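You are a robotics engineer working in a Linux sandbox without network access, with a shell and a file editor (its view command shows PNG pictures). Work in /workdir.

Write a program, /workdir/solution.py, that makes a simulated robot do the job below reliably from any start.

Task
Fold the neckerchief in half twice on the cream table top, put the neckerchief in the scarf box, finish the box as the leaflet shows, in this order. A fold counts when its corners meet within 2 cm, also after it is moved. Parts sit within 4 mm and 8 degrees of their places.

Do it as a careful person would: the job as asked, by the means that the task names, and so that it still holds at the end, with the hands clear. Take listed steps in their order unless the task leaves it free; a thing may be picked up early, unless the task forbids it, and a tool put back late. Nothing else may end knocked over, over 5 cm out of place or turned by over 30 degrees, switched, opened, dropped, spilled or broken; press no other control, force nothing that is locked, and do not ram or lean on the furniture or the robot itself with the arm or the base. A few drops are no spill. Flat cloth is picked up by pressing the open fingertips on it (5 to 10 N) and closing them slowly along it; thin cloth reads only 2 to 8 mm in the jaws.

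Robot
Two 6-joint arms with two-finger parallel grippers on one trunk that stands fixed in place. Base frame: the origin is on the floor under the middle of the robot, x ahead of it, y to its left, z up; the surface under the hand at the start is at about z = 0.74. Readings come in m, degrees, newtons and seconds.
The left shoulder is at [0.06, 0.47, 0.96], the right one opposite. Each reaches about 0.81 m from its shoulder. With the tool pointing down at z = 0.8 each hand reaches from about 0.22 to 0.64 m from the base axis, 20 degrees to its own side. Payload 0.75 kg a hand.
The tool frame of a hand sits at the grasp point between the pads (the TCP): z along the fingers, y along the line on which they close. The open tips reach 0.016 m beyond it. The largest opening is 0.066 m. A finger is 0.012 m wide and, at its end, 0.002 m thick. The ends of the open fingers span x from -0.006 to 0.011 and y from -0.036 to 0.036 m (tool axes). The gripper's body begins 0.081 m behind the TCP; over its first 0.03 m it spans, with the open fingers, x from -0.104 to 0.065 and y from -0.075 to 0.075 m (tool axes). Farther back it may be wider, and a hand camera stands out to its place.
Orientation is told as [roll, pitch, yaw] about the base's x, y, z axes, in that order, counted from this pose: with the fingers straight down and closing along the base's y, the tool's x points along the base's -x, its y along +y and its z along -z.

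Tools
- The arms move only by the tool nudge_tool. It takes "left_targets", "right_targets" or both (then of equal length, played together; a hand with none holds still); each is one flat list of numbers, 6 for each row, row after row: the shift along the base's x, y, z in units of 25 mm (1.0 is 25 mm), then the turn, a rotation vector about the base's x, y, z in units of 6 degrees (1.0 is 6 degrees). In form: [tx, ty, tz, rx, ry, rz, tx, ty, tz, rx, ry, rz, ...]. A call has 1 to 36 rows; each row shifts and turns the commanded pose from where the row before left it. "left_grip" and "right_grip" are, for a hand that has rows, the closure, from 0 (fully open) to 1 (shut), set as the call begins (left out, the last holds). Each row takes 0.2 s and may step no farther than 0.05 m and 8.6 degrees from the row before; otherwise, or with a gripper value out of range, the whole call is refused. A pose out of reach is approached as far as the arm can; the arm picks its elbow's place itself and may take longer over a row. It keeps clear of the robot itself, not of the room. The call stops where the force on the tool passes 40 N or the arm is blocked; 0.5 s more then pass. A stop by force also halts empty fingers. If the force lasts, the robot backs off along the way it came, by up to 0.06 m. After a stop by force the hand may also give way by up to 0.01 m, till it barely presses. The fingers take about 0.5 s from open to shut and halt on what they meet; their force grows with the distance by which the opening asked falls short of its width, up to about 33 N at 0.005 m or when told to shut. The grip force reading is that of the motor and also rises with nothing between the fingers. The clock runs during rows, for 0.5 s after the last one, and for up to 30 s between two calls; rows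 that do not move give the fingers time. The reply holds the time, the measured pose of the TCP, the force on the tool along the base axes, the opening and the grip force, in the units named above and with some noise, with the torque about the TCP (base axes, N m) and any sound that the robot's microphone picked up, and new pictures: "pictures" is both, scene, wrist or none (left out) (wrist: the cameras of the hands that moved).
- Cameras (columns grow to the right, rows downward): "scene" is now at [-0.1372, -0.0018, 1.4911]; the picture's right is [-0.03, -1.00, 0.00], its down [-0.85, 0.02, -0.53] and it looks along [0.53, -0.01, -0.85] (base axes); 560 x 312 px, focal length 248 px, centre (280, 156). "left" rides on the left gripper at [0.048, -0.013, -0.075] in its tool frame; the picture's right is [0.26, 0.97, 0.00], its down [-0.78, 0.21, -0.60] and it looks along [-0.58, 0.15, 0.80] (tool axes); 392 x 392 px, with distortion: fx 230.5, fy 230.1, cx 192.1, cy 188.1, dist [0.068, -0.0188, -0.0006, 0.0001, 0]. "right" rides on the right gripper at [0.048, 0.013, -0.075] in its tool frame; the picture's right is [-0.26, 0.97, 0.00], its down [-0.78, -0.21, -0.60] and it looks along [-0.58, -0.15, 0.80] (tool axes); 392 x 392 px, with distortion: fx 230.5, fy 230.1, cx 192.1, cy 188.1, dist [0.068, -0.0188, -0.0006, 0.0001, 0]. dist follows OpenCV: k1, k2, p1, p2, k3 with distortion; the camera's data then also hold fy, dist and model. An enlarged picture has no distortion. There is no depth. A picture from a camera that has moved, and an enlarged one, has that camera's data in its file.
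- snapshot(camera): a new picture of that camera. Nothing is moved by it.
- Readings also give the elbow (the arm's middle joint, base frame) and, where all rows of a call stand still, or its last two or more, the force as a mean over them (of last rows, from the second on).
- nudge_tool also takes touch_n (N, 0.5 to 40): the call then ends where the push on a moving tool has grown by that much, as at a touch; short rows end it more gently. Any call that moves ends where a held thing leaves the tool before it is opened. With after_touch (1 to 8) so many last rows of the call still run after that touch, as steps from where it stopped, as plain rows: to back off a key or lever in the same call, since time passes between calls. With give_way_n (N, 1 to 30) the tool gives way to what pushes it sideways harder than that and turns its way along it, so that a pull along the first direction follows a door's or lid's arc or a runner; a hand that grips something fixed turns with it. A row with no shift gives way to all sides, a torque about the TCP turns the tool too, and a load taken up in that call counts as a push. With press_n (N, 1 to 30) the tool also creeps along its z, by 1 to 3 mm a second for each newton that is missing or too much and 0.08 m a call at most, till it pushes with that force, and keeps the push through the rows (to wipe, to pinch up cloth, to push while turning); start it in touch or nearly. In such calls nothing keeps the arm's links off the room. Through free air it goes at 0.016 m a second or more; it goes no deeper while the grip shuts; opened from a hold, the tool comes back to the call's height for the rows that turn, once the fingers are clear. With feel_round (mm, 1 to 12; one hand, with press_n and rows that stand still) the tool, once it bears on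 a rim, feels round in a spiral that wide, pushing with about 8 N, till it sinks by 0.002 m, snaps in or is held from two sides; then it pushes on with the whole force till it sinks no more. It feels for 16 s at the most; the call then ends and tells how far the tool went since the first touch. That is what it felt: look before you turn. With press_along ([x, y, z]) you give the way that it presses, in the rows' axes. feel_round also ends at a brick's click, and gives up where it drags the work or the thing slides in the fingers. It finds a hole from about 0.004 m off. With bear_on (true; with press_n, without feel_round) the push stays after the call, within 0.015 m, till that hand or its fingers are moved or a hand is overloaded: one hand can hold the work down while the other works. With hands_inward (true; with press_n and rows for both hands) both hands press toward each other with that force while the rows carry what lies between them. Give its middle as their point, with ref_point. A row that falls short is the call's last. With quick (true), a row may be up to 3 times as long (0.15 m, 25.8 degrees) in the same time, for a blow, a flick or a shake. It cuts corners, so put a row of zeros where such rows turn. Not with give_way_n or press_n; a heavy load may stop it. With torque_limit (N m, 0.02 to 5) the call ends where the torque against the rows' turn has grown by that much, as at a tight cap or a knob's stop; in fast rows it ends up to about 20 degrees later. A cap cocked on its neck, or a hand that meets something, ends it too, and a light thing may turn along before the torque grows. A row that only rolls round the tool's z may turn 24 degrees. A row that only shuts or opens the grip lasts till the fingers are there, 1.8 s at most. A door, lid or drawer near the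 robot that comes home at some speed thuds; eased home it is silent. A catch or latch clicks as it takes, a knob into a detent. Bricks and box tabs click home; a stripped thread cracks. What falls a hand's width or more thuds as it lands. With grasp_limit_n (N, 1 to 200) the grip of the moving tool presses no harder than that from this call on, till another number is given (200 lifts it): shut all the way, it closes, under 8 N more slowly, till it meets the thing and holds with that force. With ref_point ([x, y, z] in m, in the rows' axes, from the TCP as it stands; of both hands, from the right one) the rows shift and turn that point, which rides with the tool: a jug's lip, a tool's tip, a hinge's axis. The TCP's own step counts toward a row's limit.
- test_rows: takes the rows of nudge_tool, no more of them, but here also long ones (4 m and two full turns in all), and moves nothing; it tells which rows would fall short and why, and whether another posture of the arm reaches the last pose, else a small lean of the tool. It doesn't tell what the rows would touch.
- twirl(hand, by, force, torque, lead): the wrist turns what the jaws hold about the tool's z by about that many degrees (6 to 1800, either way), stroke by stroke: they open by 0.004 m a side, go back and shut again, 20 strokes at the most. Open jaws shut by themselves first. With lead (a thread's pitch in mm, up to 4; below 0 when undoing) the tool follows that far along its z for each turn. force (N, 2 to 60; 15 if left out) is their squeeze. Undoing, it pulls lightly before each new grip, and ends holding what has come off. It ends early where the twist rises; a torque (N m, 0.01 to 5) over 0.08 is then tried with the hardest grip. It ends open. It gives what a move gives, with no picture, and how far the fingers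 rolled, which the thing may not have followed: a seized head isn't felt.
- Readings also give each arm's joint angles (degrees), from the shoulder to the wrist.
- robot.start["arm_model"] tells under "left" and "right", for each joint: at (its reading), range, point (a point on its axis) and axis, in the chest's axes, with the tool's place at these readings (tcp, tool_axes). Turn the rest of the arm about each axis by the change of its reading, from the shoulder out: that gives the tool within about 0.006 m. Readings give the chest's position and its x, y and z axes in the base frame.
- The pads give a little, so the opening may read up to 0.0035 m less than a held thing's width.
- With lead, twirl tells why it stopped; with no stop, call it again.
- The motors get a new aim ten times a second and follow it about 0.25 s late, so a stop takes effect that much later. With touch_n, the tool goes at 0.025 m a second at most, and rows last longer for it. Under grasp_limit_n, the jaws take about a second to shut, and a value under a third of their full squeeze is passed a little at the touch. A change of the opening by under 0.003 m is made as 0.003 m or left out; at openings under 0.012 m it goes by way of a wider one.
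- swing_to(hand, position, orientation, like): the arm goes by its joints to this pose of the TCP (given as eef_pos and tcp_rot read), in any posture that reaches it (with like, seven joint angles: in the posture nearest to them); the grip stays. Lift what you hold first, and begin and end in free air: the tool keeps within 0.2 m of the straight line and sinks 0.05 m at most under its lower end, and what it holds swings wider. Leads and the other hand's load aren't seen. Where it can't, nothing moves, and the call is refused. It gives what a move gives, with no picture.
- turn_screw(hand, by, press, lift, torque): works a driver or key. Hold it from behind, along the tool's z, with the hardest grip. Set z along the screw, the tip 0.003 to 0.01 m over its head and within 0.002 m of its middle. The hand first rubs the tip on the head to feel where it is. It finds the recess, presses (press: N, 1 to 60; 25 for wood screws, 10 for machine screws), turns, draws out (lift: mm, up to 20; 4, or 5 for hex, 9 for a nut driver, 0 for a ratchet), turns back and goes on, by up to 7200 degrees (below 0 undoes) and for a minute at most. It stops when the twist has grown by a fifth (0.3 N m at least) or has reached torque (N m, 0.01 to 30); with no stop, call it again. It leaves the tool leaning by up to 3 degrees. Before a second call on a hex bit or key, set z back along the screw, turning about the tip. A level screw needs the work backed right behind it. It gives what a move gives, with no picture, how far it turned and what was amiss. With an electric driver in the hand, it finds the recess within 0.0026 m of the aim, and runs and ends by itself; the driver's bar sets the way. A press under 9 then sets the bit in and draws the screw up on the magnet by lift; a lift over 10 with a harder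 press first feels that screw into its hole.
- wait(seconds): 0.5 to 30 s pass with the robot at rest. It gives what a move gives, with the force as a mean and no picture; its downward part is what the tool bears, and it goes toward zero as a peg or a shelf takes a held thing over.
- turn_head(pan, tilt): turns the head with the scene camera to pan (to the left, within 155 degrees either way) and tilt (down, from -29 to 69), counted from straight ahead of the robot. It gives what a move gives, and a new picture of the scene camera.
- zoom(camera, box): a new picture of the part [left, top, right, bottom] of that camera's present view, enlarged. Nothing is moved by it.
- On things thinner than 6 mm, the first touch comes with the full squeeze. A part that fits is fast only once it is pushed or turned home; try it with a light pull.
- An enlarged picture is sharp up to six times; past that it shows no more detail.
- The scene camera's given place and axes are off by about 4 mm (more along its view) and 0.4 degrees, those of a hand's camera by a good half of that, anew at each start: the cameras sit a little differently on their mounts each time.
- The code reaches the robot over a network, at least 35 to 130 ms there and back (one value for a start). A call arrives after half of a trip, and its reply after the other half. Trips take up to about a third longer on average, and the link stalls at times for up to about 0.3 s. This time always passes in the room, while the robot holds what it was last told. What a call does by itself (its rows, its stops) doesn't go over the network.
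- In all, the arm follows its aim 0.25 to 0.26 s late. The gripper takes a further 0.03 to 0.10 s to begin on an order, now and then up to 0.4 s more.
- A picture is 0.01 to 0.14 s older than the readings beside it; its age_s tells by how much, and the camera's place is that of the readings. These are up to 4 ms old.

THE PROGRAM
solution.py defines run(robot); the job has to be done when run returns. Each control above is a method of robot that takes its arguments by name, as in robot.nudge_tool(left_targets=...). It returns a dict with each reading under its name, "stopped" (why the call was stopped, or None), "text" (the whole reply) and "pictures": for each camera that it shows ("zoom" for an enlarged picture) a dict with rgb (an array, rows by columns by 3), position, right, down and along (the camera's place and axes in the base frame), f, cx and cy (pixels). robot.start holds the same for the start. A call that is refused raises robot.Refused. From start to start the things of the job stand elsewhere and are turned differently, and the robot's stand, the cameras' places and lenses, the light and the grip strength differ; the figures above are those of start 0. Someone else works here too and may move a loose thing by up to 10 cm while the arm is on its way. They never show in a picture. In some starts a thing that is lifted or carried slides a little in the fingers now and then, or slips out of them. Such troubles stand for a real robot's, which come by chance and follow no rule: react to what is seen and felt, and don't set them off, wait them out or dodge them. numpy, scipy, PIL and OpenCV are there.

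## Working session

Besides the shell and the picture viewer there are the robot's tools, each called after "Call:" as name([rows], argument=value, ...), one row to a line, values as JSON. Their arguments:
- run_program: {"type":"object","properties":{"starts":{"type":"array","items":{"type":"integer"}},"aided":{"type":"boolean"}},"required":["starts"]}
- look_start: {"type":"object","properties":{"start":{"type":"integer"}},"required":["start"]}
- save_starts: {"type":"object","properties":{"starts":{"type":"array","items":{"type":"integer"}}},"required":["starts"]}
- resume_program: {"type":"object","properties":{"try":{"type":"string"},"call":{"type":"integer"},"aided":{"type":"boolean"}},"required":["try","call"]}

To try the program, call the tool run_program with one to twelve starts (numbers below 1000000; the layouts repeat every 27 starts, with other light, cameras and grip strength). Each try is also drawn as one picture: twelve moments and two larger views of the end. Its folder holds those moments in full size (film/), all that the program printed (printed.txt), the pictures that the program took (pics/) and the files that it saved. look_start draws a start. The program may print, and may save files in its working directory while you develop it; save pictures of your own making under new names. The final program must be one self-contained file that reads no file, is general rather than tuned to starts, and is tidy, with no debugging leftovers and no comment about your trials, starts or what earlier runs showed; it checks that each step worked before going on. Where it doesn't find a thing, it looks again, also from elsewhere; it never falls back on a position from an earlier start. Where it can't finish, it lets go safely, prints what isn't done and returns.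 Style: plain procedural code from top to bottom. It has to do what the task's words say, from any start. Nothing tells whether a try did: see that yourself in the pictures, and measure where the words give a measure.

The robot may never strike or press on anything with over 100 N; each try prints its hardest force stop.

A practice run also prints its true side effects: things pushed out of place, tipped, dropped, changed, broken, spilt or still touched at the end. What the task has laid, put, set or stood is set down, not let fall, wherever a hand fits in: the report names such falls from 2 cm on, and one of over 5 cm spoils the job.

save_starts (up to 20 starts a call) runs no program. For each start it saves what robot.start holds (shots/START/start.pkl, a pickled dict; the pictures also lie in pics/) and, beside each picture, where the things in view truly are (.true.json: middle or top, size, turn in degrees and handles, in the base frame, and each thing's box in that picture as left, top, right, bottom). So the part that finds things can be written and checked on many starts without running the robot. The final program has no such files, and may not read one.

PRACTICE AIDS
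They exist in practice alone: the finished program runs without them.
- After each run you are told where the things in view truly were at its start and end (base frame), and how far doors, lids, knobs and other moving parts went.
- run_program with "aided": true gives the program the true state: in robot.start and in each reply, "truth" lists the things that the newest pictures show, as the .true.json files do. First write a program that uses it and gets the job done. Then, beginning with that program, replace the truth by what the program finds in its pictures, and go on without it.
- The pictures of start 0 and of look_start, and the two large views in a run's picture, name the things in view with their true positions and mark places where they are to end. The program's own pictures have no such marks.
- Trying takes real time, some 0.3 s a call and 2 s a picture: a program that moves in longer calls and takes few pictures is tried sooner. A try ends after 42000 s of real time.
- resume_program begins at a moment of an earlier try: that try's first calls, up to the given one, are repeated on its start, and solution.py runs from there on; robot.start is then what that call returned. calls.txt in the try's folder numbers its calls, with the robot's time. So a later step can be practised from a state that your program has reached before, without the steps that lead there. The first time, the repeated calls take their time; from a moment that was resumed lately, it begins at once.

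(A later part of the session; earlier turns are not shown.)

```bash
cd /workdir; cat dev/p1_core.py
```

```text
"""Folds the neckerchief twice, packs it and five small gifts into the scarf box, and puts the lid on.

All lengths are in metres in the base frame and all angles in degrees, joint angles (radians) apart.
"""
import cv2
import numpy as np
from scipy.ndimage import map_coordinates
from scipy.optimize import least_squares
from scipy.spatial import ConvexHull
from scipy.spatial.transform import Rotation

HANDS = ("left", "right")
SIDE = {"left": 1, "right": -1}
OTHER = {"left": "right", "right": "left"}
JOINTS = [0, 1, 3, 4, 5, 6]                 # the third of the seven readings is no joint
UP = np.array([0.0, 0.0, 1.0])
FINGERS_DOWN = np.diag([-1.0, 1.0, -1.0])
TIP = 0.016                                 # fingertips beyond the TCP
JAWS = 0.066                                # widest opening

W = {}                                      # the robot, its last reply and all that has been measured


class Trouble(Exception):
    """A step that cannot be finished."""


# ---------------------------------------------------------------- geometry

def unit(v):
    v = np.asarray(v, float)
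    return v / max(np.linalg.norm(v), 1e-12)


def dist(a, b):
    return float(np.linalg.norm(np.asarray(a, float) - np.asarray(b, float)))


def wrap(angle, period=360.0):
    return (angle + period / 2) % period - period / 2


def heading(angle):
    return np.array([np.cos(np.radians(angle)), np.sin(np.radians(angle))])


def bearing(v):
    return float(np.degrees(np.arctan2(v[1], v[0])))


def turn(rotvec):
    return cv2.Rodrigues(np.asarray(rotvec, float))[0]


def turn_of(matrix):
    return Rotation.from_matrix(matrix).as_rotvec()


def frame(position, rotation=None):
    T = np.eye(4)
    T[:3, 3] = position
    if rotation is not None:
        T[:3, :3] = rotation
    return T


def apply(T, points):
    return np.asarray(points, float) @ T[:3, :3].T + T[:3, 3]


def shifted(T, by):
    return frame(T[:3, 3] + by, T[:3, :3])


def above(xy, height):
    """The point that lies `height` over the table at xy."""
    return np.array([xy[0], xy[1], W["table"] + height])


def flat_frame(place, height=0.0):
    """The frame of a thing that lies level at place = (x, y, yaw)."""
    return frame(above(place, height), turn(UP * np.radians(place[2])))


def tool_pose(point, yaw, lean=0.0, toward=None, depth=TIP):
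    """The TCP pose that has the point `depth` along the fingers at `point`.

    The jaws close across the direction `yaw`; the fingers lean by `lean` toward the direction `toward`.
    """
    axis = np.append(heading((yaw if toward is None else toward) - 90), 0)
    R = turn(axis * np.radians(lean)) @ turn(UP * np.radians(yaw)) @ FINGERS_DOWN
    return frame(np.asarray(point, float) - depth * R[:, 2], R)


def between(A, B, t):
    R = turn(t * turn_of(B[:3, :3] @ A[:3, :3].T)) @ A[:3, :3]
    return frame(A[:3, 3] * (1 - t) + B[:3, 3] * t, R)


def gap(A, B):
    """The distance and the angle between two poses."""
    return dist(A[:3, 3], B[:3, 3]), float(np.degrees(np.linalg.norm(turn_of(B[:3, :3] @ A[:3, :3].T))))


# ---------------------------------------------------------------- the arms

def load_arms(start):
    chest = np.array(start["chest position"])
    for hand in HANDS:
        model = start["arm_model"][hand]
        W[hand] = {
            "at": np.radians(model["at"])[JOINTS],
            "range": np.radians(model["range"])[JOINTS],
            "axes": np.array([unit(model["axis"][j]) for j in JOINTS]),
            "points": np.array(model["point"])[JOINTS] + chest,
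            "tool": frame(model["tcp"] + chest, Rotation.from_matrix(np.array(model["tool_axes"]).T).as_matrix()),
            "offsets": np.zeros(6),         # true joint angles minus their readings
            "base": np.eye(4),              # true place of the whole arm, from its given one
            "mount": np.eye(4),             # true place of the hand's camera, from its given one
        }


def chain(hand, q):
    """The tool pose at the joint angles q, with each joint's axis and a point on it."""
    arm, T, axes, points = W[hand], np.eye(4), [], []
    for axis, point, angle in zip(arm["axes"], arm["points"], q - arm["at"]):
        axes.append(T[:3, :3] @ axis)
        points.append(apply(T, point))
        R = turn(axis * angle)
        T = T @ frame(point - R @ point, R)
    return T @ arm["tool"], np.array(axes), np.array(points)


def shoulder(hand):
    return W[hand]["points"][1]


def outward(hand, point):
    """The direction from the hand's shoulder to a point."""
    return bearing(np.asarray(point)[:2] - shoulder(hand)[:2])


def solve_arm(hand, goal, seed=None, margin=3.0):
    """True joint angles, elbow up, that give the pose; None if the arm cannot take it."""
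    goal = np.linalg.inv(W[hand]["base"]) @ goal
    if seed is None:
        waist = np.radians(outward(hand, goal[:3, 3] - 0.2 * goal[:3, 2])) * W[hand]["axes"][0][2]
        q = np.array([waist, 0.3, 1.4, 0.0, 1.2, 0.0])
        T, axes, _ = chain(hand, q)
        x = turn(np.cross(goal[:3, 2], T[:3, 2])) @ goal[:3, 0]
        q[5] = np.arctan2(np.cross(T[:3, 0], x) @ axes[5], T[:3, 0] @ x)
    else:
        q = np.array(seed)
    for _ in range(40):
        T, axes, points = chain(hand, q)
        error = np.r_[goal[:3, 3] - T[:3, 3], 0.2 * turn_of(goal[:3, :3] @ T[:3, :3].T)]
        if np.linalg.norm(error) < 2e-5:
            break
        J = np.vstack([np.cross(axes, T[:3, 3] - points).T, 0.2 * axes.T])
        step = np.linalg.solve(J.T @ J + 1e-5 * np.eye(6), J.T @ error)
        q += step * min(1.0, 0.3 / np.abs(step).max())
    else:
        return None
    if seed is None:
        q[5] = wrap(q[5], 2 * np.pi)
    low, high = W[hand]["range"].T
    room = np.radians(margin)
    if (q < low + room).any() or (q > high - room).any():
        return None
    if q[2] < np.radians(20) + room or q[2] > np.radians(155):
        return None                         # stretched or folded up
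    if margin >= 0 and (q[4] < np.radians(12) or abs(q[3]) > np.radians(100)):
        return None                         # close to a wrist flip
    return q


def reaches(hand, *poses, margin=3.0):
    """Whether the arm can pass through these poses, one after the other."""
    q = None
    for T in poses:
        q = solve_arm(hand, T, q, margin)
        if q is None:
            return False
    return True


def read_joints(hand, reply=None):
    return np.radians((reply or W["reply"])[hand + "_joint angles"])[JOINTS]


def read_pose(hand, reply=None):
    reply = reply or W["reply"]
    R = Rotation.from_euler("xyz", reply[hand + "_tcp_rot"], degrees=True).as_matrix()
    return frame(reply[hand + "_eef_pos"], R @ FINGERS_DOWN)


def correction(hand, q, errors):
    """What takes a pose as read at the joint readings q to the true one."""
    return errors["base"] @ chain(hand, q + errors["offsets"])[0] @ np.linalg.inv(chain(hand, q)[0])


def pose(hand):
    """The true pose of the TCP."""
    return correction(hand, read_joints(hand), W[hand]) @ read_pose(hand)


def tips(hand):
    return apply(pose(hand), [0, 0, TIP])


def yaw_of(hand):
    """The yaw that the hand has once its lean is taken out, within half a turn of the way from its shoulder."""
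    R = pose(hand)[:3, :3]
    R = turn(unit(np.cross(R[:, 2], -UP)) * np.arccos(np.clip(-R[2, 2], -1, 1))) @ R
    out = outward(hand, tips(hand))
    return out + wrap(bearing(-R[:, 0]) - out)


def opening(hand):
    return W["reply"][hand + "_grip_width"]


# ---------------------------------------------------------------- moving

def nudge(rows, grips=None, **options):
    """One call of nudge_tool. rows: for each hand (n, 6) steps in metres and radians; grips: openings."""
    scale = np.array([1 / 0.025] * 3 + [np.degrees(1) / 6] * 3)
    for hand, steps in rows.items():
        options[hand + "_targets"] = (np.asarray(steps, float) * scale).ravel().tolist()
    for hand, width in (grips or {}).items():
        options[hand + "_grip"] = float(np.clip(1 - width / JAWS, 0, 1))
    W["reply"] = W["robot"].nudge_tool(**options)
    return W["reply"]


def still(hands, count=1, grips=None, **options):
    return nudge({hand: np.zeros((count, 6)) for hand in hands}, grips, **options)


def play(postures, rest=0, grips=None, **options):
    """Takes the arms through true joint angles, one set a row, and then rests for some rows."""
    rows = {}
    for hand, path in postures.items():
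        poses = [chain(hand, q - W[hand]["offsets"])[0] for q in path]
        poses.insert(0, chain(hand, read_joints(hand))[0])
        poses[0][:3, 3] = read_pose(hand)[:3, 3]
        rows[hand] = [np.r_[B[:3, 3] - A[:3, 3], turn_of(B[:3, :3] @ A[:3, :3].T)] for A, B in zip(poses, poses[1:])]
        rows[hand] += [np.zeros(6)] * rest
    count = len(next(iter(rows.values())))
    calls = -(-count // 36)
    for k, part in enumerate(np.array_split(np.arange(count), calls)):
        chosen = {key: value for key, value in options.items() if key != "pictures" or k == calls - 1}
        reply = nudge({hand: [steps[i] for i in part] for hand, steps in rows.items()}, grips, **chosen)
        if reply["stopped"]:
            break
    return reply


def posture(hand):
    return read_joints(hand) + W[hand]["offsets"]


def glide(paths, step=0.03, swivel=7.0, **options):
    """Moves each hand along straight lines through its list of poses; the hands keep time."""
    now = {hand: pose(hand) for hand in paths}
    postures = {hand: [posture(hand)] for hand in paths}
    for goals in zip(*paths.values()):
        gaps = [gap(now[hand], goal) for hand, goal in zip(paths, goals)]
        count = int(np.ceil(max(max(d / step, a / swivel, 0.01) for d, a in gaps)))
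        for hand, goal in zip(paths, goals):
            for i in range(1, count + 1):
                q = solve_arm(hand, between(now[hand], goal, i / count), postures[hand][-1], margin=-3.0)
                if q is None:
                    raise Trouble(f"the {hand} arm cannot follow its path")
                postures[hand].append(q)
            now[hand] = goal
    return play({hand: path[1:] for hand, path in postures.items()}, **options)


def swing(goals, step=0.04, **options):
    """Moves the hands by their joints to these poses, never lower on the way than at the lower end."""
    ends = {}
    for hand, goal in goals.items():
        ends[hand] = solve_arm(hand, goal, margin=0.0)
        if ends[hand] is None:
            raise Trouble(f"the {hand} arm cannot reach {np.round(goal[:3, 3], 2)}")
    t = np.linspace(0, 1, 25)[:, None]
    count = 1
    for hand, end in ends.items():
        poses = [chain(hand, q)[0] for q in posture(hand) * (1 - t) + end * t]
        pace = max(max(d / step, a / 7.5) for d, a in map(gap, poses, poses[1:]))
        count = max(count, int(np.ceil(pace * 24)))
    postures = {}
    for hand, end in ends.items():
        t = np.linspace(0, 1, count + 1)[1:, None]
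        floor = min(pose(hand)[2, 3], goals[hand][2, 3])
        postures[hand] = []
        for q in posture(hand) * (1 - t) + end * t:
            T = W[hand]["base"] @ chain(hand, q)[0]
            raised = solve_arm(hand, shifted(T, UP * (floor - T[2, 3])), q, -3.0) if T[2, 3] < floor else None
            postures[hand].append(q if raised is None else raised)
    return play(postures, **options)


def cross_wrist(hand, pitch):
    """Bends the wrist through its straight position to this angle, while the fingertips keep their place."""
    q = posture(hand)
    place = apply(chain(hand, q)[0], [0, 0, TIP]) + 0.01 * UP
    q[4] = np.radians(pitch)
    for _ in range(10):
        T, axes, points = chain(hand, q)
        tip = apply(T, [0, 0, TIP])
        q[:3] += np.linalg.solve(np.cross(axes[:3], tip - points[:3]).T, place - tip)
    q -= W[hand]["offsets"]
    T = chain(hand, q)[0]
    angles = Rotation.from_matrix(T[:3, :3] @ FINGERS_DOWN).as_euler("xyz", degrees=True)
    W["reply"] = W["robot"].swing_to(hand=hand, position=T[:3, 3].tolist(), orientation=angles.tolist(),
                                     like=np.insert(np.degrees(q), 2, 0).tolist())


def uncross_wrists(hands):
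    for hand in hands:
        if posture(hand)[4] < 0:
            cross_wrist(hand, 25)


def settle(goals, within=0.002, tries=3, **options):
    """Corrects what sag and friction have left between the hands and their goals."""
    for _ in range(tries):
        off = [hand for hand in goals if gap(pose(hand), goals[hand])[0] > within]
        if not off:
            break
        glide({hand: [goals[hand]] for hand in off}, step=0.01, rest=1, **options)


def rest_pose(hand):
    return tool_pose(shoulder(hand) + [0.24, 0.2 * SIDE[hand], 0.06], 0)


def park(*hands, **options):
    """Takes the hands up and out to the sides, where they hide nothing from the head camera."""
    hands = [hand for hand in hands if gap(pose(hand), rest_pose(hand))[0] > 0.03]
    low = {hand: [shifted(pose(hand), UP * (W["table"] + 0.13 - tips(hand)[2]))]
           for hand in hands if tips(hand)[2] < W["table"] + 0.11}
    low = {hand: path for hand, path in low.items() if reaches(hand, pose(hand), *path, margin=-3.0)}
    if low:
        glide(low)
    uncross_wrists(hands)
    if hands:
        swing({hand: rest_pose(hand) for hand in hands}, **options)


# ---------------------------------------------------------------- the cameras

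def given_frame(picture):
    axes = np.stack([picture["right"], picture["down"], picture["along"]], 1)
    return frame(picture["position"], Rotation.from_matrix(axes).as_matrix())


def view_of(picture, camera):
    """A picture together with the true place of its camera."""
    view = {"rgb": picture["rgb"], "camera": camera, "given": given_frame(picture), "dist": picture.get("dist"),
            "f": np.array([picture["f"], picture.get("fy", picture["f"])]),
            "centre": np.array([picture["cx"], picture["cy"]])}
    if camera != "scene":
        view["q"] = read_joints(camera)
        view["tool"] = pose(camera)
        view["opening"] = opening(camera)
    view["T"] = camera_frame(view, W[camera])
    return view


def camera_frame(view, errors):
    T = view["given"] @ errors["mount"]
    return T if view["camera"] == "scene" else correction(view["camera"], view["q"], errors) @ T


def distort(view, xy):
    if view["dist"] is None:
        return xy
    k1, k2, p1, p2, k3 = view["dist"]
    x, y = xy[..., 0], xy[..., 1]
    r = np.minimum(x * x + y * y, 2.5)
    gain = 1 + k1 * r + k2 * r ** 2 + k3 * r ** 3
    return np.stack([x * gain + 2 * p1 * x * y + p2 * (r + 2 * x * x),
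                     y * gain + p1 * (r + 2 * y * y) + 2 * p2 * x * y], -1)


def project(view, points, T=None):
    """Pixel coordinates of points; the middle of the first pixel is (0.5, 0.5)."""
    T = view["T"] if T is None else T
    local = (np.asarray(points, float) - T[:3, 3]) @ T[:3, :3]
    return distort(view, local[..., :2] / np.maximum(local[..., 2:], 1e-3)) * view["f"] + view["centre"]


def rays(view, pixels):
    seen = (np.asarray(pixels, float) - view["centre"]) / view["f"]
    xy = seen.copy()
    for _ in range(6):
        xy += seen - distort(view, xy)
    return np.concatenate([xy, np.ones_like(xy[..., :1])], -1) @ view["T"][:3, :3].T


def on_level(view, pixels, height):
    """Where the rays through these pixels pass at `height` over the table."""
    way, eye = rays(view, pixels), view["T"][:3, 3]
    return eye + way * ((W["table"] + height - eye[2]) / np.minimum(way[..., 2:], -1e-3))


def sample(image, pixels):
    return map_coordinates(image, [pixels[..., 1] - 0.5, pixels[..., 0] - 0.5], order=1, mode="nearest")


def in_picture(view, pixels, border=1):
    rows, columns = view["rgb"].shape[:2]
    return ((pixels > border) & (pixels < np.array([columns, rows]) - border)).all(-1)


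def look():
    W["overview"] = view_of(W["robot"].snapshot(camera="scene")["pictures"]["scene"], "scene")
    return W["overview"]


def look_at(points, border=0.02):
    """An enlarged picture from the head camera that shows these points and a border round them."""
    wide = W["overview"]
    points = np.atleast_2d(points)
    pixels = project(wide, np.vstack([points + d for d in np.vstack([np.eye(3), -np.eye(3)]) * border]))
    size = np.array(wide["rgb"].shape[1::-1])
    half = size / 2 * np.clip((np.ptp(pixels, axis=0) / size).max(), 1 / 6, 0.9)
    middle = np.clip((pixels.min(0) + pixels.max(0)) / 2, half, size - half)
    box = np.round(np.r_[middle - half, middle + half]).astype(int).tolist()
    return view_of(W["robot"].zoom(camera="scene", box=box)["pictures"]["zoom"], "scene")


def hand_view(hand):
    """The picture that came with the last reply, or a new one."""
    pictures = W["reply"]["pictures"]
    return view_of((pictures if hand in pictures else W["robot"].snapshot(camera=hand)["pictures"])[hand], hand)


def plan_of(view, low, high, height, cell):
    """The picture redrawn from above at `height` over the table: rows go with x, columns with y."""
    x, y = np.meshgrid(np.arange(low[0], high[0], cell), np.arange(low[1], high[1], cell), indexing="ij")
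    pixels = project(view, np.stack([x, y, np.full_like(x, W["table"] + height)], -1))
    where = (pixels - 0.5).astype(np.float32)
    return cv2.remap(view["rgb"], where[..., 0], where[..., 1], cv2.INTER_LINEAR), in_picture(view, pixels)


def learn_tint(view):
    """Notes the colour of the cream table top in this camera: colours are told relative to it."""
    rgb, seen = plan_of(view, (0.25, -0.6), (0.7, 0.6), 0.0, 0.005)
    colours = rgb[seen].astype(float)
    light = colours[:, 1] > 0.7 * np.percentile(colours[:, 1], 90)
    W[view["camera"]]["tint"] = np.median(colours[light], 0)


def colour(view, rgb=None, blur=0.8):
    """Redness, blueness and lightness (logarithms; the table top has zero of each)."""
    rgb = cv2.GaussianBlur((view["rgb"] if rgb is None else rgb).astype(np.float32), (0, 0), blur)
    tint = W[view["camera"]]["tint"]
    r, g, b = np.moveaxis(np.log(rgb / tint + 0.04), -1, 0) - np.log(1.04)
    return r - g, b - g, np.maximum(np.maximum(r, g), b)


def navy(view, rgb=None):
    red, blue, light = colour(view, rgb)
    return (blue - red > 0.4) & (red < 0.05) & (blue > 0.25) & (light < -0.1)
```

```bash
cd /workdir; cat dev/p7_cloth.py
```

```text
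# ---------------------------------------------------------------- holding the cloth

CLOTH_SQUEEZE = 7
PINCH_SPAN = 0.045
ONE_LAYER = 0.0026                          # a pinched single layer reads less than this
CORNER_HOLD = np.array([0.031, 0.015])      # along the edge on which the jaws close, and in from it


def holds_cloth(*hands):
    return all(opening(hand) > 0.0012 for hand in hands)


def pinch_choice(hand, xy, way, wish=None):
    """(cost, yaw, lean) of the easiest pinch at xy that closes along `way`; the cost is infinite if there is none."""
    best = (np.inf, 0.0, 0.0)
    out, blocks = outward(hand, xy), np.vstack([[PLATE], carton_blocks("box"), carton_blocks("lid")])
    for yaw in (out + wrap(bearing(way) + side - out) for side in (90, -90)):
        ahead = 1 if abs(yaw - out) < 90 else -1
        for lean in np.array([0, 6, 12, -8, 18, 24, -16, 30, 36]) * ahead:
            T = tool_pose(above(xy, 0.0), yaw, lean)
            if clearance(gripper_points(T, PINCH_SPAN), blocks) > 0.008 and reaches(hand, T, shifted(T, UP * 0.08)):
                best = min(best, (abs(lean) / 15 + abs(yaw - (out if wish is None else wish)) / 90, yaw, lean))
                break
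    return best


def hover(spots, aside=0.0):
    """Brings the open hands over their spots (xy, yaw, lean), each from its own side, and has their cameras look."""
    goals = {hand: tool_pose(above(xy, 0.075), yaw, lean) for hand, (xy, yaw, lean) in spots.items()}
    if aside:
        swing({hand: shifted(T, [0, aside * SIDE[hand], 0.03]) for hand, T in goals.items()})
    swing(goals, grips={hand: JAWS for hand in spots}, rest=2, pictures="wrist")


def close_look(hand, plan, xy, radius=0.09):
    """Where the hand's picture shows the bit of cloth that the plan has at xy; None if it is no longer there."""
    view = hand_view(hand)
    close = cloth_plan(view, xy - 0.12, xy + 0.12)
    points = xy + patch((-radius, radius), (-radius, radius))
    points = points[np.linalg.norm(points - xy, axis=1) < radius]
    shift = np.zeros(2)
    for blur in (0.005, 0.002):
        due = plan_at(plan, points, blur)[0]

        def misses(shift):
            ink, seen = plan_at(close, points + shift, blur)
            return (ink - seen * due) / max(np.linalg.norm(seen * due), 1e-3)
        shift = least_squares(lambda shift: np.r_[misses(shift), 10 * shift], shift, x_scale=1e-3, max_nfev=12).x
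    note("close look", hand, shift * 1000, "%.2f" % (misses(shift) ** 2).sum())
    dump("close_" + hand, (view, plan["view"], xy))
    return xy + shift if (misses(shift) ** 2).sum() < 0.6 and np.linalg.norm(shift) < 0.012 else None


def come_down(goals, span):
    """Lowers the hands to their goals in steps that never go back up, so that the joints' friction keeps its way."""
    for attempt in range(3):
        glide({hand: [shifted(T, UP * 0.04)] for hand, T in goals.items()}, step=0.02, grips=span if isinstance(span, dict) else dict.fromkeys(goals, span))
        for room in (0.029, 0.021, 0.015, 0.01, 0.006, 0.003):
            glide({hand: [shifted(T, UP * min(room, pose(hand)[2, 3] - T[2, 3] - 0.0015))] for hand, T in goals.items()}, step=0.015)
        note("down", [(pose(hand) - T)[:3, 3] * 1000 for hand, T in goals.items()])
        if all(abs((pose(hand) - T)[:2, 3] @ T[:2, 1]) < 0.002 for hand, T in goals.items()):
            break


def press_on(spots, high=0.0, span=PINCH_SPAN, force=7):
    """Presses the open fingertips evenly on the cloth at each spot (xy, yaw, lean)."""
    come_down({hand: tool_pose(above(xy, 0.002 + high), yaw, lean) for hand, (xy, yaw, lean) in spots.items()}, span)
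    still(spots, 8, press_n=force, press_along=[0, 0, -1])
    level = {hand: np.r_[0, 0, 0, np.cross(UP, pose(hand)[:3, 1]) * pose(hand)[2, 1]] for hand in spots}
    nudge({hand: [row] + [np.zeros(6)] * 3 for hand, row in level.items()}, press_n=force, press_along=[0, 0, -1])
    note("pressed", [(tips(hand) - above(spots[hand][0], 0)) * 1000 for hand in spots])
    peek("pressed", spots)


def press_true(spots, high):
    """Presses on the cloth, and once more with a better aim where a hand has slid along the line on which it closes."""
    aims = dict(spots)
    for _ in range(3):
        press_on(aims, high)
        ways = {hand: heading(yaw + 90) for hand, (_, yaw, _) in aims.items()}
        slid = {hand: (tips(hand)[:2] - spots[hand][0]) @ way for hand, way in ways.items()}
        aims = {hand: (xy - slid[hand] * ways[hand], *grip) for hand, (xy, *grip) in aims.items() if abs(slid[hand]) > 0.0032}
        if not aims:
            return


def gather(hands, force=7):
    """Shuts the pressing fingers slowly."""
    still(hands, 10, {hand: 0 for hand in hands}, press_n=force, press_along=[0, 0, -1], grasp_limit_n=CLOTH_SQUEEZE)
    stuck = [hand for hand in hands if opening(hand) > 0.0055]
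    if stuck:
        note("stuck", [opening(hand) for hand in hands])
        still(stuck, 5, dict.fromkeys(stuck, 0), press_n=force, grasp_limit_n=CLOTH_SQUEEZE + 2)
    note("pinched", [(hand, opening(hand)) for hand in hands])
    peek("pinched", hands)


def pinch(spots, high=0.0, exact=False):
    """Pinches the cloth at each spot (xy, yaw, lean) and lifts a little; tells whether the hands have it."""
    (press_true if exact else press_on)(spots, high)
    gather(list(spots))
    lift(spots, 0.04)
    note("lifted", [opening(hand) for hand in spots])
    return holds_cloth(*spots) and all(opening(hand) < 0.007 for hand in spots)


def leaning_poses(hand, points, sag=0.025):
    """Tool poses for (x, y, height, yaw) of the fingertips, leaning outward as far as the reach asks for."""
    leans = [0]
    for *xy, height, yaw in points:
        out = outward(hand, xy)             # the motors' aim lies above and beyond the sagging hand
        poses = ((lean, tool_pose(above(xy, height), yaw, lean, out)) for lean in range(max(leans[-1] - 8, 0), 110, 4))
        leans.append(next((lean for lean, T in poses if reaches(hand, T, shifted(T, sag * np.r_[heading(out) / 2, 1]), margin=5)), None))
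        if leans[-1] is None:
            raise Trouble(f"the {hand} arm cannot carry the cloth to {np.round([*xy, height], 2)}")
    leans, steps = np.array(leans[1:]), np.arange(len(points))
    leans = (leans - 6 * abs(steps[:, None] - steps)).max(1)
    leans = np.convolve(np.pad(leans, 1, "edge"), [0.25, 0.5, 0.25], "valid")
    return [tool_pose(above(xy, height), yaw, lean, outward(hand, xy)) for (*xy, height, yaw), lean in zip(points, leans)]


def haul(paths, brisk=False, **options):
    """Takes the fingertips through (x, y, height, yaw), in one quick row each if brisk; tells whether they have got there
    with the cloth."""
    points = {hand: [np.r_[tips(hand) - UP * W["table"], yaw_of(hand)]] for hand in paths}
    for goals in zip(*paths.values()):
        count = 3 if brisk else 1 + int(max(max(dist(points[hand][-1][:3], goal[:3]) / 0.03, abs(points[hand][-1][3] - goal[3]) / 6)
                                            for hand, goal in zip(paths, goals)))
        for hand, goal in zip(paths, goals):
            points[hand] += list(np.linspace(points[hand][-1], goal, count + 1)[1:])
    for hand, way in points.items():        # the wrist does not roll all the way round
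        for point in way[1:]:
            point[3] = np.clip(point[3], outward(hand, point) - 160, outward(hand, point) + 160)
    begun = 1
    for sag in (0.025, 0.055):              # an arm that has fallen short goes on with more lean
        poses = {hand: leaning_poses(hand, way[begun:], sag) for hand, way in points.items()}
        if brisk:
            glide({hand: way[2::3] for hand, way in poses.items()}, 0.148, 24.0, quick=True, **options)
        else:
            glide(poses, 0.046, **options)
        left = sum(np.linalg.norm(np.array(way)[:, :3] + UP * W["table"] - tips(hand), axis=1) for hand, way in points.items())
        note("haul", [((tips(hand) - above(way[-1], way[-1][2])) * 1000).round() for hand, way in points.items()], [opening(hand) for hand in paths])
        if left[-1] < 0.04 * len(paths) or brisk or W["reply"]["stopped"] or not holds_cloth(*paths):
            break
        begun = max(int(left.argmin()), 1)
    return holds_cloth(*paths) and left[-1] < 0.05 * len(paths)


def haul_both(path, half, yaws, **options):
    """Takes both hands, `half` to either side of the cloth's middle line, through (x, height)."""
    return haul({hand: [(x, cloth_middle() + SIDE[hand] * half, height, yaws[hand]) for x, height in path] for hand in HANDS},
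                **options)


def let_go(*hands):
    """Opens the hands and draws them back from the cloth."""
    still(hands, 3, dict.fromkeys(hands, 0.035))
    glide({hand: [shifted(pose(hand), -0.07 * pose(hand)[:3, 2])] for hand in hands}, step=0.015)


def put_down():
    """Lays what the hands still hold of the cloth on the middle of the table, and parks them."""
    holding = [hand for hand in HANDS if holds_cloth(hand) and opening(hand) < 0.015 and tips(hand)[2] > W["table"] + 0.05]
    for hand in HANDS:
        if hand not in holding and tips(hand)[2] < W["table"] + 0.06:
            still([hand], 3, {hand: max(opening(hand), 0.035)})
    park(*(hand for hand in HANDS if hand not in holding))
    if holding:
        half = min(dist(tips("left"), tips("right")) / 2, 0.15) if len(holding) == 2 else 0.05
        try:
            uncross_wrists(holding)
            haul({hand: [(x, cloth_middle() + SIDE[hand] * half, height, np.clip(yaw_of(hand), -135, 135))
                         for x, height in ((0.36, np.clip(tips(hand)[2] - W["table"], 0.15, 0.3)), (0.46, 0.04))] for hand in holding})
        finally:
            let_go(*holding)
            park(*holding)


# ---------------------------------------------------------------- spreading the cloth

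def hold_on(hand, sheet, u, doubt):
    """A hold on the sheet's first edge, at the length u along it."""
    xy, corner = on_sheet(sheet, (u, CORNER_HOLD[1])), bool(u < CLOTH / 2)
    inward = bearing(unit(sheet[2]) + corner * unit(sheet[1]))
    cost, yaw, lean = pinch_choice(hand, xy, sheet[1], inward + SIDE[hand] * 40)
    return {"hand": hand, "spot": (xy, yaw, lean), "corner": corner, "cost": cost + doubt,
            "twist": SIDE[hand] * 40 + wrap(yaw - inward - SIDE[hand] * 40)}


def corner_holds(hand, plan, sheets):
    """Holds at flat corners, closing along each sheet's first edge."""
    near = patch((0.006, 0.065), (0.006, 0.03))
    return [hold_on(hand, sheet, CORNER_HOLD[0], 4 * (print_misses(plan, sheet, near, 0.002) ** 2).sum()) for sheet in sheets]


def single_holds(hands, plan, worth, borders=True):
    """Holds on a single layer, the best first. worth(xy) tells how well a place suits; below zero it does not."""
    corners = [way for sheet, _ in find_corners(plan, 0.42) if worth(sheet[0]) > 0 for way in (sheet, flipped(sheet))]
    edges = [(sheet, 3 + 8 * miss - worth(xy)) for sheet, miss in (find_borders(plan) if borders else [])
             for xy in [on_sheet(sheet, (CLOTH / 2, 0))] if worth(xy) > 0]
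    holds = [hold for hand in hands for hold in corner_holds(hand, plan, corners)]
    holds += [hold_on(hand, sheet, CLOTH / 2, doubt) for hand in hands for sheet, doubt in sorted(edges, key=lambda edge: edge[1])[:12]]
    return sorted((hold for hold in holds if hold["cost"] < np.inf), key=lambda hold: hold["cost"])


def take_hold(plan, hold, thickest=ONE_LAYER):
    """Pinches the cloth at a hold; lets go again if more than one layer has come along."""
    hand, (xy, yaw, lean) = hold["hand"], hold["spot"]
    dump("tip", (plan["view"], [], hold["spot"]))
    note("HOLD", hand, "corner" * hold["corner"], xy, "%.0f %.0f cost %.1f twist %.0f" % (yaw, lean, hold["cost"], hold["twist"]))
    hover({hand: hold["spot"]})
    xy = close_look(hand, plan, xy, 0.04)
    if xy is not None and pinch({hand: (xy, yaw, lean)}, 0.002) and opening(hand) < thickest:
        return True
    if xy is not None:
        lift([hand], -0.025)
        let_go(hand)
    park(hand)
    return False


def table_end():
    """An x at which cloth hangs down in front of the table. Drawn up over the edge from there, it cannot tuck under."""
    return 0.175 + ahead()


def trail_tip(hold, turned, lower):
    """Lets the cloth hang from one hold and draws it onto the table, so that its farthest corner trails. Gives the way to that."""
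    hand, side = hold["hand"], SIDE[hold["hand"]]
    start, end = np.array([table_end(), -side * 0.07]), np.array([0.59 + ahead(), side * 0.19])
    yaw = hold["twist"] - side * (148 - turned)
    up = [(*tips(hand)[:2], 0.3, yaw_of(hand)), (0.3, -side * 0.02, 0.55, yaw), (*start, 0.55, yaw)]
    over = [(*start, 0.4 - lower, yaw), (*(start + end) / 2, 0.37 - lower, yaw), (*end, 0.27 - lower, yaw)]
    return unit(start - end) if haul({hand: up}, rest=5) and haul({hand: over}, rest=1) else None


def on_corner(hold):
    """Whether a hand has a corner and nothing else."""
    return hold["corner"] and opening(hold["hand"]) < ONE_LAYER


def trail_corner(holds, half):
    """Lets the cloth hang from two holds and draws it onto the table. Gives the plan and the holds on corners that trail
    there, the best first: those next to a corner that is held."""
    yaws = {hand: hold["twist"] - SIDE[hand] * 90 for hand, hold in holds.items()}
    near = table_end()
    if not haul_both([(0.42, 0.3), (0.3, 0.44), (near, 0.44)], half, yaws, rest=5):
        return None, []
    oc("hang0")
    if not haul_both([(near, 0.22), (near + 0.2, 0.19), (near + 0.42, 0.07)], half, yaws, rest=1):
        return None, []
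    plan = see_cloth()
    dump("trail", plan["view"])
    meet("TRAILED")
    sheets, found = [way for sheet, _ in find_corners(plan, 0.42) for way in (sheet, flipped(sheet))], []
    keepers = [hand for hand in HANDS if on_corner(holds[hand])]
    for keeper in keepers or HANDS:
        for sheet in sheets:
            way = tips(keeper)[:2] - sheet[0]
            if 0.25 < np.linalg.norm(way) < 0.4 and unit(way) @ unit(sheet[1]) > 0.9 or not keepers and way[0] > 0.15:
                along, across = corner_holds(OTHER[keeper], plan, [sheet, flipped(sheet)])
                found += [{**along, "last": bool(keepers)}, {**across, "last": bool(keepers), "cost": across["cost"] + 2}]
    return plan, sorted((hold for hold in found if hold["cost"] < np.inf), key=lambda hold: hold["cost"])


def hang_by_two_corners(plan, attempt):
    """From any heap: gets a corner into each hand, two that are neighbours. Gives the holds, or None.

    Hung from a point of its edge, the cloth ends in a corner; hung from that point and that corner, in a neighbour of it.
    """
    middle = np.median(W["cloth"], axis=0)
    choices = single_holds(HANDS, plan, lambda xy: 10 * dist(xy, middle))
    choices = [hold for k, hold in enumerate(choices) if all(dist(hold["spot"][0], other["spot"][0]) > 0.025 for other in choices[:k])]
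    if attempt % 4 >= min(len(choices) + 1, 3) or not choices:
        return fetch_cloth(attempt // 2)
    kept, new, lower = choices[attempt % 4 % len(choices)], None, 0.0
    if not take_hold(plan, kept, 0.003 + 0.001 * (attempt % 4)):
        return None
    for turned in (0, 50, -40, 90, 0, 50):
        if new is None:
            way = trail_tip(kept, turned, lower)
            if way is None:
                return None
            plan = see_cloth()
            dump("trail", plan["view"])
            meet("TRAILED")
            last = ((plan["low"] + cloth_outline(plan)[0] * plan["cell"]) @ way).max()
            if last - tips(kept["hand"])[:2] @ way < 0.2:
                lower = min(lower + 0.1, 0.2)
            choices = single_holds([OTHER[kept["hand"]]], plan, lambda xy: 20 * (xy @ way - last + 0.1), on_corner(kept) or turned == 90)
            if not choices or not take_hold(plan, choices[0]):
                continue
            new = choices[0]
        mark("PC")
        holds = {hold["hand"]: hold for hold in (kept, new)}
        half = dist(tips("left"), tips("right")) / 2
        plan, choices = trail_corner(holds, half)
        if not choices and holds_cloth(*HANDS):
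            plan, choices = trail_corner(holds, half - 0.03)
        if not holds_cloth(*HANDS):
            return None
        free = choices[0]["hand"] if choices else (kept if on_corner(new) else new)["hand"]
        kept, new, lower = holds[OTHER[free]], None, 0.0
        let_go(free)
        if choices and take_hold(plan, choices[0]):
            new = choices[0]
            if new["last"]:
                return {hold["hand"]: hold for hold in (kept, new)}
        else:
            park(free)
    return None


def pull_taut(most):
    """Takes the hands apart up to this distance, but gives way as soon as the cloth holds them back. Gives half the distance."""
    def apart(step):
        nudge({hand: [[0, SIDE[hand] * step / 2, 0, 0, 0, 0], np.zeros(6)] for hand in HANDS})
        return tips("left")[1] - tips("right")[1]
    widths = [apart(0.012)]
    while widths[-1] < most - 0.008 and len(widths) < 12:
        widths.append(apart(0.012))
        if widths[-1] - widths[-2] < 0.006:
            widths.append(apart(-0.026))
            break
    note("taut", np.array(widths) * 1000)
    return widths[-1] / 2


# The x and the height of the hands. The first way begins with a level run, so that the hem trails when it lands and does not tuck under.
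LAY_TOWARD = [(0.655, 0.412), (0.517, 0.392), (0.455, 0.29), (0.41, 0.155), (0.315, 0.068), (0.262, 0.018)]
LAY_AWAY = [(0.175, 0.29), (0.3, 0.27), (0.45, 0.2), (0.56, 0.11), (0.617, 0.05), (0.635, 0.028)]


def far_corners_clean(plan, corners):
    """Whether both corners that point away from the robot lie flat to their very tips."""
    outline, clean = plan["low"] + cloth_outline(plan)[0] * plan["cell"], 0
    for sheet, miss in corners:
        inward, near = unit(sheet[1] + sheet[2]), outline[np.linalg.norm(outline - sheet[0], axis=1) < 0.06]
        short = ((near - sheet[0]) @ inward).min(initial=0.06)
        note("CORNER", sheet[0], "%.2f %.0f" % (miss, short * 1000))
        clean += inward[0] < -0.3 and miss < 0.125 and short < 0.012
    return clean >= 2


def lay_flat(length, yaws, toward):
    """Lets the cloth hang taut from two holds on one edge, `length` apart at the most, and lays it out.

    The cloth has to trail on the side on which it leaves the fingers, toward the robot or away, or the held hem ends rolled over.
    """
    x = np.clip((tips("left")[0] + tips("right")[0]) / 2, 0.36, 0.48)
    if not haul_both([(x, 0.15), (x, 0.39)], length / 2 - 0.045, yaws):
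        return
    half = pull_taut(length)
    reach = shoulder("left")[0] + np.sqrt(0.7 ** 2 - (shoulder("left")[1] + abs(cloth_middle()) - half) ** 2)
    path = [(min(x + ahead(), reach), height) for x, height in (LAY_TOWARD if toward else LAY_AWAY)]
    if not toward:
        if haul_both([(0.3, 0.47), (table_end(), 0.47)], half, yaws, rest=6) and haul_both(path, half, yaws, rest=2):
            let_go(*HANDS)
        return
    for way_up in ([], [(0.42, 0.3), (0.5, 0.42)], [(0.36, 0.3), (0.42, 0.45), (0.58, 0.44)]):
        if not haul_both(way_up + path[:1], half, yaws, rest=10):
            return
        oc("hang1")
        if not haul_both(path[1:], half, yaws, brisk=True, rest=2):
            return
        plan = see_cloth()
        dump("laid", plan["view"]); meet("LAID")  # DEV
        W["curled"] = not far_corners_clean(plan, find_corners(plan, 0.3))
        if not W["curled"]:
            break
    let_go(*HANDS)
```

```bash
cd /workdir; cat dev/p6_print.py; cat dev/x_util.py; cat tmp/lay2.py; tail -40 dev/p2_calib.py
```

```text
# ---------------------------------------------------------------- reading the neckerchief's print

CLOTH = 0.39                                # length of a side
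LYING = 0.002                               # height of the cloth's upper face on the table
CELL = 0.002


def ink_of_print(u, v):
    """The print at the distances u and v from two edges: 1 is white, 0 red and -1 blue."""
    inside = np.minimum(np.minimum(u, CLOTH - u), np.minimum(v, CLOTH - v))
    i, j = np.round((u - CLOTH / 2) / 0.03), np.round((v - CLOTH / 2) / 0.03)
    off = abs(u - CLOTH / 2 - 0.03 * i) + abs(v - CLOTH / 2 - 0.03 * j)
    dots = np.where((i + j) % 2, off < 0.008, 0.6 * (off < 0.0035)) * (inside > 0.06)
    return dots + (abs(inside - 0.0172) < 0.0033) - 1.0 * (abs(inside - 0.0455) < 0.0055)


def soft_print(blur):
    """The blurred print, one cell a millimetre."""
    if ("print", blur) not in W:
        u, v = (np.mgrid[:round(CLOTH * 1000), :round(CLOTH * 1000)] + 0.5) / 1000
        W["print", blur] = cv2.GaussianBlur(ink_of_print(u, v).astype(np.float32), (0, 0), blur * 1000)
    return W["print", blur]


def cloth_plan(view, low, high, height=LYING, cell=CELL):
    """The inks that a picture shows between two corners of the table, redrawn from above."""
    fine, seen = plan_of(view, low, np.asarray(high) + 1e-6, height, cell / 2)
    red, blue, light = colour(view, fine, 0.5)
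    if view["camera"] != "scene":           # the black fingers hide what is behind them
        seen &= cv2.dilate(((light < -1.1) & (red < 0.3) & (blue < 0.3)).astype(np.uint8), np.ones((5, 5))) == 0
    ink = np.clip((0.8 - red) / 0.6, 0, 1) * np.clip((0.28 - blue) / 0.08, -1, 1)
    rows, columns = np.array(ink.shape) // 2 * 2
    ink, red, seen = (cv2.resize(part[:rows, :columns].astype(np.float32), (columns // 2, rows // 2), interpolation=cv2.INTER_AREA)
                      for part in (ink * seen, cloth_red(view, fine) & seen, seen))
    return {"ink": ink, "red": red > 0.5, "seen": seen > 0.9, "low": np.asarray(low) + cell / 4, "cell": cell}


def plan_at(plan, points, blur):
    """The blurred ink at these points of the table, and how well they are seen."""
    if blur not in plan:
        plan[blur] = [cv2.GaussianBlur(plan[part].astype(np.float32), (0, 0), blur / plan["cell"]) for part in ("ink", "seen")]
    return [map_coordinates(part, ((points - plan["low"]) / plan["cell"]).T, order=1) for part in plan[blur]]


def print_misses(plan, sheet, uv, blur):
    """How the plan differs from the print at the cloth points uv, laid out by sheet = (corner, way of u, way of v)."""
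    ink, seen = plan_at(plan, on_sheet(sheet, uv), blur)
    due = map_coordinates(soft_print(blur + 0.0003), uv.T * 1000 - 0.5, order=1, mode="nearest")
    return (ink - seen * due) / max(np.linalg.norm(seen * due), 1e-3) + (seen.mean() < 0.4) / np.sqrt(len(uv))


def on_sheet(sheet, uv):
    return sheet[0] + np.asarray(uv, float) @ sheet[1:]


def patch(u_range, v_range):
    return np.mgrid[u_range[0]:u_range[1]:0.0025, v_range[0]:v_range[1]:0.0025].reshape(2, -1).T


def fit_print(plan, sheet, uv, blurs=(0.003, 0.0015)):
    """Shifts, turns and shears the sheet till its print matches the plan at uv; gives it with what is left over."""
    middle = uv.mean(0)

    def laid(x):
        ways = np.array([heading(x[2]) * x[4], heading(x[3]) * x[5]])
        return np.vstack([x[:2] - middle @ ways, ways])
    x = guess = np.r_[on_sheet(sheet, middle), bearing(sheet[1]), bearing(sheet[2]), 1.0, 1.0]
    for blur in blurs:
        x = least_squares(lambda x: np.r_[print_misses(plan, laid(x), uv, blur), (x - guess) * [12, 12, 0.008, 0.008, 2, 2]], x,
                          x_scale=[1e-3, 1e-3, 1.0, 1.0, 0.02, 0.02], max_nfev=12).x
    return laid(x), float((print_misses(plan, laid(x), uv, blurs[-1]) ** 2).sum())


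CORNER_PATCH = patch((0.006, 0.085), (0.006, 0.085))


def find_corners(plan, limit=0.5):
    """The cloth's corners that lie flat and in sight, clearest first: (sheet, how badly the print matches)."""
    ink = cv2.GaussianBlur(plan["ink"], (0, 0), 0.002 / plan["cell"])
    reach = int(0.1 / plan["cell"])
    grid = np.stack(np.mgrid[-reach:reach + 1, -reach:reach + 1], -1) * plan["cell"]
    halves = {1: [], -1: []}
    for angle in range(0, 360, 6):
        for side, misses in halves.items():
            u, v = grid @ heading(angle), grid @ heading(angle + 90 * side)
            used = ((v > 0.005) & (v < np.minimum(u, 0.062)) & (u < 0.085)).astype(np.float32)
            due = used * map_coordinates(soft_print(0.0023), [u * 1000, v * 1000], order=1, mode="nearest")
            misses.append(1 + (cv2.filter2D(ink * ink, -1, used) - 2 * cv2.filter2D(ink, -1, due)) / (due ** 2).sum())
    first, second = np.array(halves[1]), np.array(halves[-1])
    both = np.array([first + np.roll(second, -k, 0) + 0.02 * abs(k - 15) for k in range(12, 19)])
    best = both.min((0, 1)) / 2
    fits = []
    while best.min() < limit + 0.25 and len(fits) < 8:
        i, j = np.unravel_index(best.argmin(), best.shape)
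        k, angle = np.unravel_index(both[:, :, i, j].argmin(), both.shape[:2])
        sheet = np.array([plan["low"] + plan["cell"] * np.array([i, j]), heading(6 * angle), heading(6 * (angle + 12 + k))])
        fits.append(fit_print(plan, sheet, CORNER_PATCH))
        cv2.circle(best, (int(j), int(i)), int(0.035 / plan["cell"]), 9.0, -1)
    corners = []
    for sheet, miss in sorted(fits, key=lambda fit: fit[1]):
        if miss < limit and abs(sheet[1] @ sheet[2]) < 0.42 and all(dist(sheet[0], other[0]) > 0.025 for other, _ in corners):
            corners.append((sheet, miss))
    return corners


NODES = np.linspace(0.03, CLOTH - 0.03, 7)  # the print is followed from node to node


def node_patch(node):
    return patch(*np.clip(NODES[list(node), None] + [-0.045, 0.045], [0.006, 0.08], [CLOTH - 0.08, CLOTH - 0.006]))


def follow_print(plan, corner):
    """How the cloth lies as far as its print can be followed from a corner: a sheet for each node (i, j)."""
    sheets, waiting, tried = {}, [(0.0, (0, 0), corner)], []
    while waiting:
        waiting.sort(key=lambda entry: -entry[0])
        _, node, guess = waiting.pop()
        if node in sheets or tried.count(node) > 1:
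            continue
        tried.append(node)
        sheet, miss = fit_print(plan, guess, node_patch(node), (0.004, 0.002))
        uv = NODES[list(node)]
        if miss < 0.3 and dist(on_sheet(sheet, uv), on_sheet(guess, uv)) < 0.01 and abs(sheet[1] @ sheet[2]) < 0.45:
            sheets[node] = sheet
            waiting += [(miss, (node[0] + i, node[1] + j), sheet) for i, j in ((1, 0), (0, 1), (-1, 0), (0, -1))
                        if 0 <= node[0] + i < len(NODES) and 0 <= node[1] + j < len(NODES)]
    return sheets


def flipped(sheet):
    return sheet[[0, 2, 1]]


def follow_edge(plan, sheet):
    """How the border lies as far as it can be followed from a corner along its first edge: (length, sheet)."""
    found = [(0.04, sheet)]
    for u in np.arange(0.06, 0.33, 0.02):
        fit, miss = fit_print(plan, found[-1][1], patch((u - 0.03, u + 0.03), (0.006, 0.056)), (0.004, 0.002))
        if miss < 0.25 and dist(on_sheet(fit, (u, 0.02)), on_sheet(found[-1][1], (u, 0.02))) < 0.012:
            found.append((u, np.array([on_sheet(fit, (u, 0)) - u * unit(fit[1]), unit(fit[1]), fit[2]])))
        elif u > found[-1][0] + 0.07:
            break
    return found[1:]


def flat_part(plan, corners):
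    """The largest part of the cloth that can be followed from one of its corners."""
    best = {}
    for corner in corners:
        if all(dist(on_sheet(sheet, NODES[list(node)]), corner[0]) > 0.06 for node, sheet in best.items()):
            best = max(best, follow_print(plan, corner), key=len)
    return best


def by_edges(sheets):
    """The same sheets four times, told from each edge in turn; the next edge begins where this one ends."""
    edges = [sheets]
    for _ in range(3):
        edges.append({(j, len(NODES) - 1 - i): np.array([on_sheet(sheet, (CLOTH, 0)), sheet[2], -sheet[1]])
                      for (i, j), sheet in edges[-1].items()})
    return edges


def cloth_middle():
    """The y on which the cloth is spread: between box and lid, and as nearly ahead of the robot as can be."""
    return W["cloth middle"]


def see_cloth():
    """The plan of the table's middle, from the head camera."""
    low, high = np.array([0.2, cloth_middle() - 0.3]), np.array([0.68, cloth_middle() + 0.3])
    view = look_at([above((x, y), 0.0) for x in (low[0] + 0.02, high[0]) for y in (low[1], high[1])], 0.0)
    plan = cloth_plan(view, low, high)
    plan["view"] = view  # DEV
    return plan


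def cloth_outline(plan):
    """The outline of the largest piece of cloth in the plan, as cells and as a filled mask."""
    filled = np.zeros(plan["red"].shape, np.uint8)
    closed = cv2.morphologyEx(plan["red"].astype(np.uint8), cv2.MORPH_CLOSE, cv2.getStructuringElement(cv2.MORPH_ELLIPSE, (11, 11)))
    outlines = cv2.findContours(closed, cv2.RETR_EXTERNAL, cv2.CHAIN_APPROX_NONE)[0]
    if not outlines or max(map(cv2.contourArea, outlines)) * plan["cell"] ** 2 < 0.002:
        raise Trouble("the neckerchief is not in sight")
    outline = max(outlines, key=cv2.contourArea)
    return outline[:, 0, ::-1], cv2.drawContours(filled, [outline], -1, 1, -1)


BORDER_PATCHES = [patch((CLOTH / 2 - 0.026, CLOTH / 2 + 0.026), (0.006, depth)) for depth in (0.036, 0.058)]


def find_borders(plan):
    """The stretches of the outline that are the cloth's own edge: (sheet with u = CLOTH / 2 there, how badly the print matches)."""
    outline = plan["low"] + cloth_outline(plan)[0] * plan["cell"]
    borders = []
    for k in range(0, len(outline), 6):
        along = unit(outline[(k + 9) % len(outline)] - outline[k - 9])
        inward = heading(bearing(along) + 90)
        sheet, miss = fit_print(plan, np.array([outline[k] - CLOTH / 2 * along, along, inward]), BORDER_PATCHES[0])
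        if miss < 0.55 and abs((on_sheet(sheet, (CLOTH / 2, 0)) - outline[k]) @ inward) < 0.007:
            borders.append((sheet, miss + 0.4 * min((print_misses(plan, sheet, BORDER_PATCHES[1], 0.002) ** 2).sum(), 0.8)))
    return borders
def zone(V, c=(.42, 0), b=.25): V.append(look_at([above(c, 0)], b))
def brief(tag,h,t0):
    r=W['reply']
    note(tag,'dt %.1f'%(r['time_s']-t0),'z %.4f'%tips(h)[2],'tilt %.1f %.1f'%tuple(np.degrees(pose(h)[2,[1,0]])),'fz',r[h+'_ft_force'][2],'w',r[h+'_grip_width'],'F',r[h+'_gripper_force'])
def crop(v): return {'rgb':cv2.resize(v['rgb'][10:290,56:336],(312,312))}
def guarded(f):
    def run(robot):
        V=[]; begin(robot)
        try: f(V)
        except Exception as e:
            import traceback; note('EXC',' | '.join(l.strip() for l in traceback.format_exc().split('\n') if '~' not in l and '^' not in l)[-420:])
        dump('x',V)
    return run
import sys; sys.path.insert(0,'/workdir/dev')
from off import *
out=[]
for s in range(27):
    v,T=start(s); b=T['scarf box']; l=T['scarf box lid']
    if s==0: print(l.keys())
    yaw=[v for k,v in l.items() if 'turn' in k][0]+90
    e=carton_corners('lid',np.r_[l['centre'][:2],yaw])[:,1].min(); out.append((round(b['centre'][1]+.124,3),round(e,3),s,round(b['centre'][0],3),[round(v) for k,v in b.items() if 'turn' in k][0]))
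for o in sorted(out): print('%.3f %.3f L%d x%.3f %d'%o,end=' | ')
def calibrate():
    """Looks at the box and the lid with all three cameras, and from that finds how the readings are off."""
    target = {"left": "lid", "right": "box"}
    for attempt in range(4):
        park(*HANDS)
        head = W["robot"].turn_head(pan=(0, 0, 6, -6)[attempt], tilt=(44, 48, 50, 50)[attempt])
        learn_tint(view_of(head["pictures"]["scene"], "scene"))
        views = []
        for name in SHAPES:
            place, view = locate_carton(name)
            if place is not None:
                W[name] = place
                views.append((view, name, outline_edges(view, carton_corners(name, place), 6)))
        if len(views) < 2:
            continue
        tours = {hand: survey_poses(hand, above(W[target[hand]], 0.02)) for hand in HANDS}
        seen = {hand: 0 for hand in HANDS}
        for k in range(max(map(len, tours.values()))):
            goals = {hand: tour[k] for hand, tour in tours.items() if k < len(tour)}
            swing(goals, rest=3, pictures="wrist", grips={hand: JAWS for hand in goals})
            for hand in goals:
                view, name = hand_view(hand), target[hand]
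                if k == 0:
                    learn_tint(view)
                edges = match_outline(view, carton_corners(name, W[name]))
                if edges is not None:
                    views.append((view, name, edges))
                    seen[hand] += 1
        park(*HANDS)
        again = {name: locate_carton(name)[0] for name in SHAPES}
        if any(place is None or dist(place[:2], W[name][:2]) > 0.002 for name, place in again.items()):
            continue
        if min(seen.values()) < 5:
            continue
        miss, count = adjust(views)
        note("calibrated", seen, miss, count)
        if miss < 0.4 and count > 500:
            lay_out()
            return
    raise Trouble("the box and the lid were not seen clearly")
```

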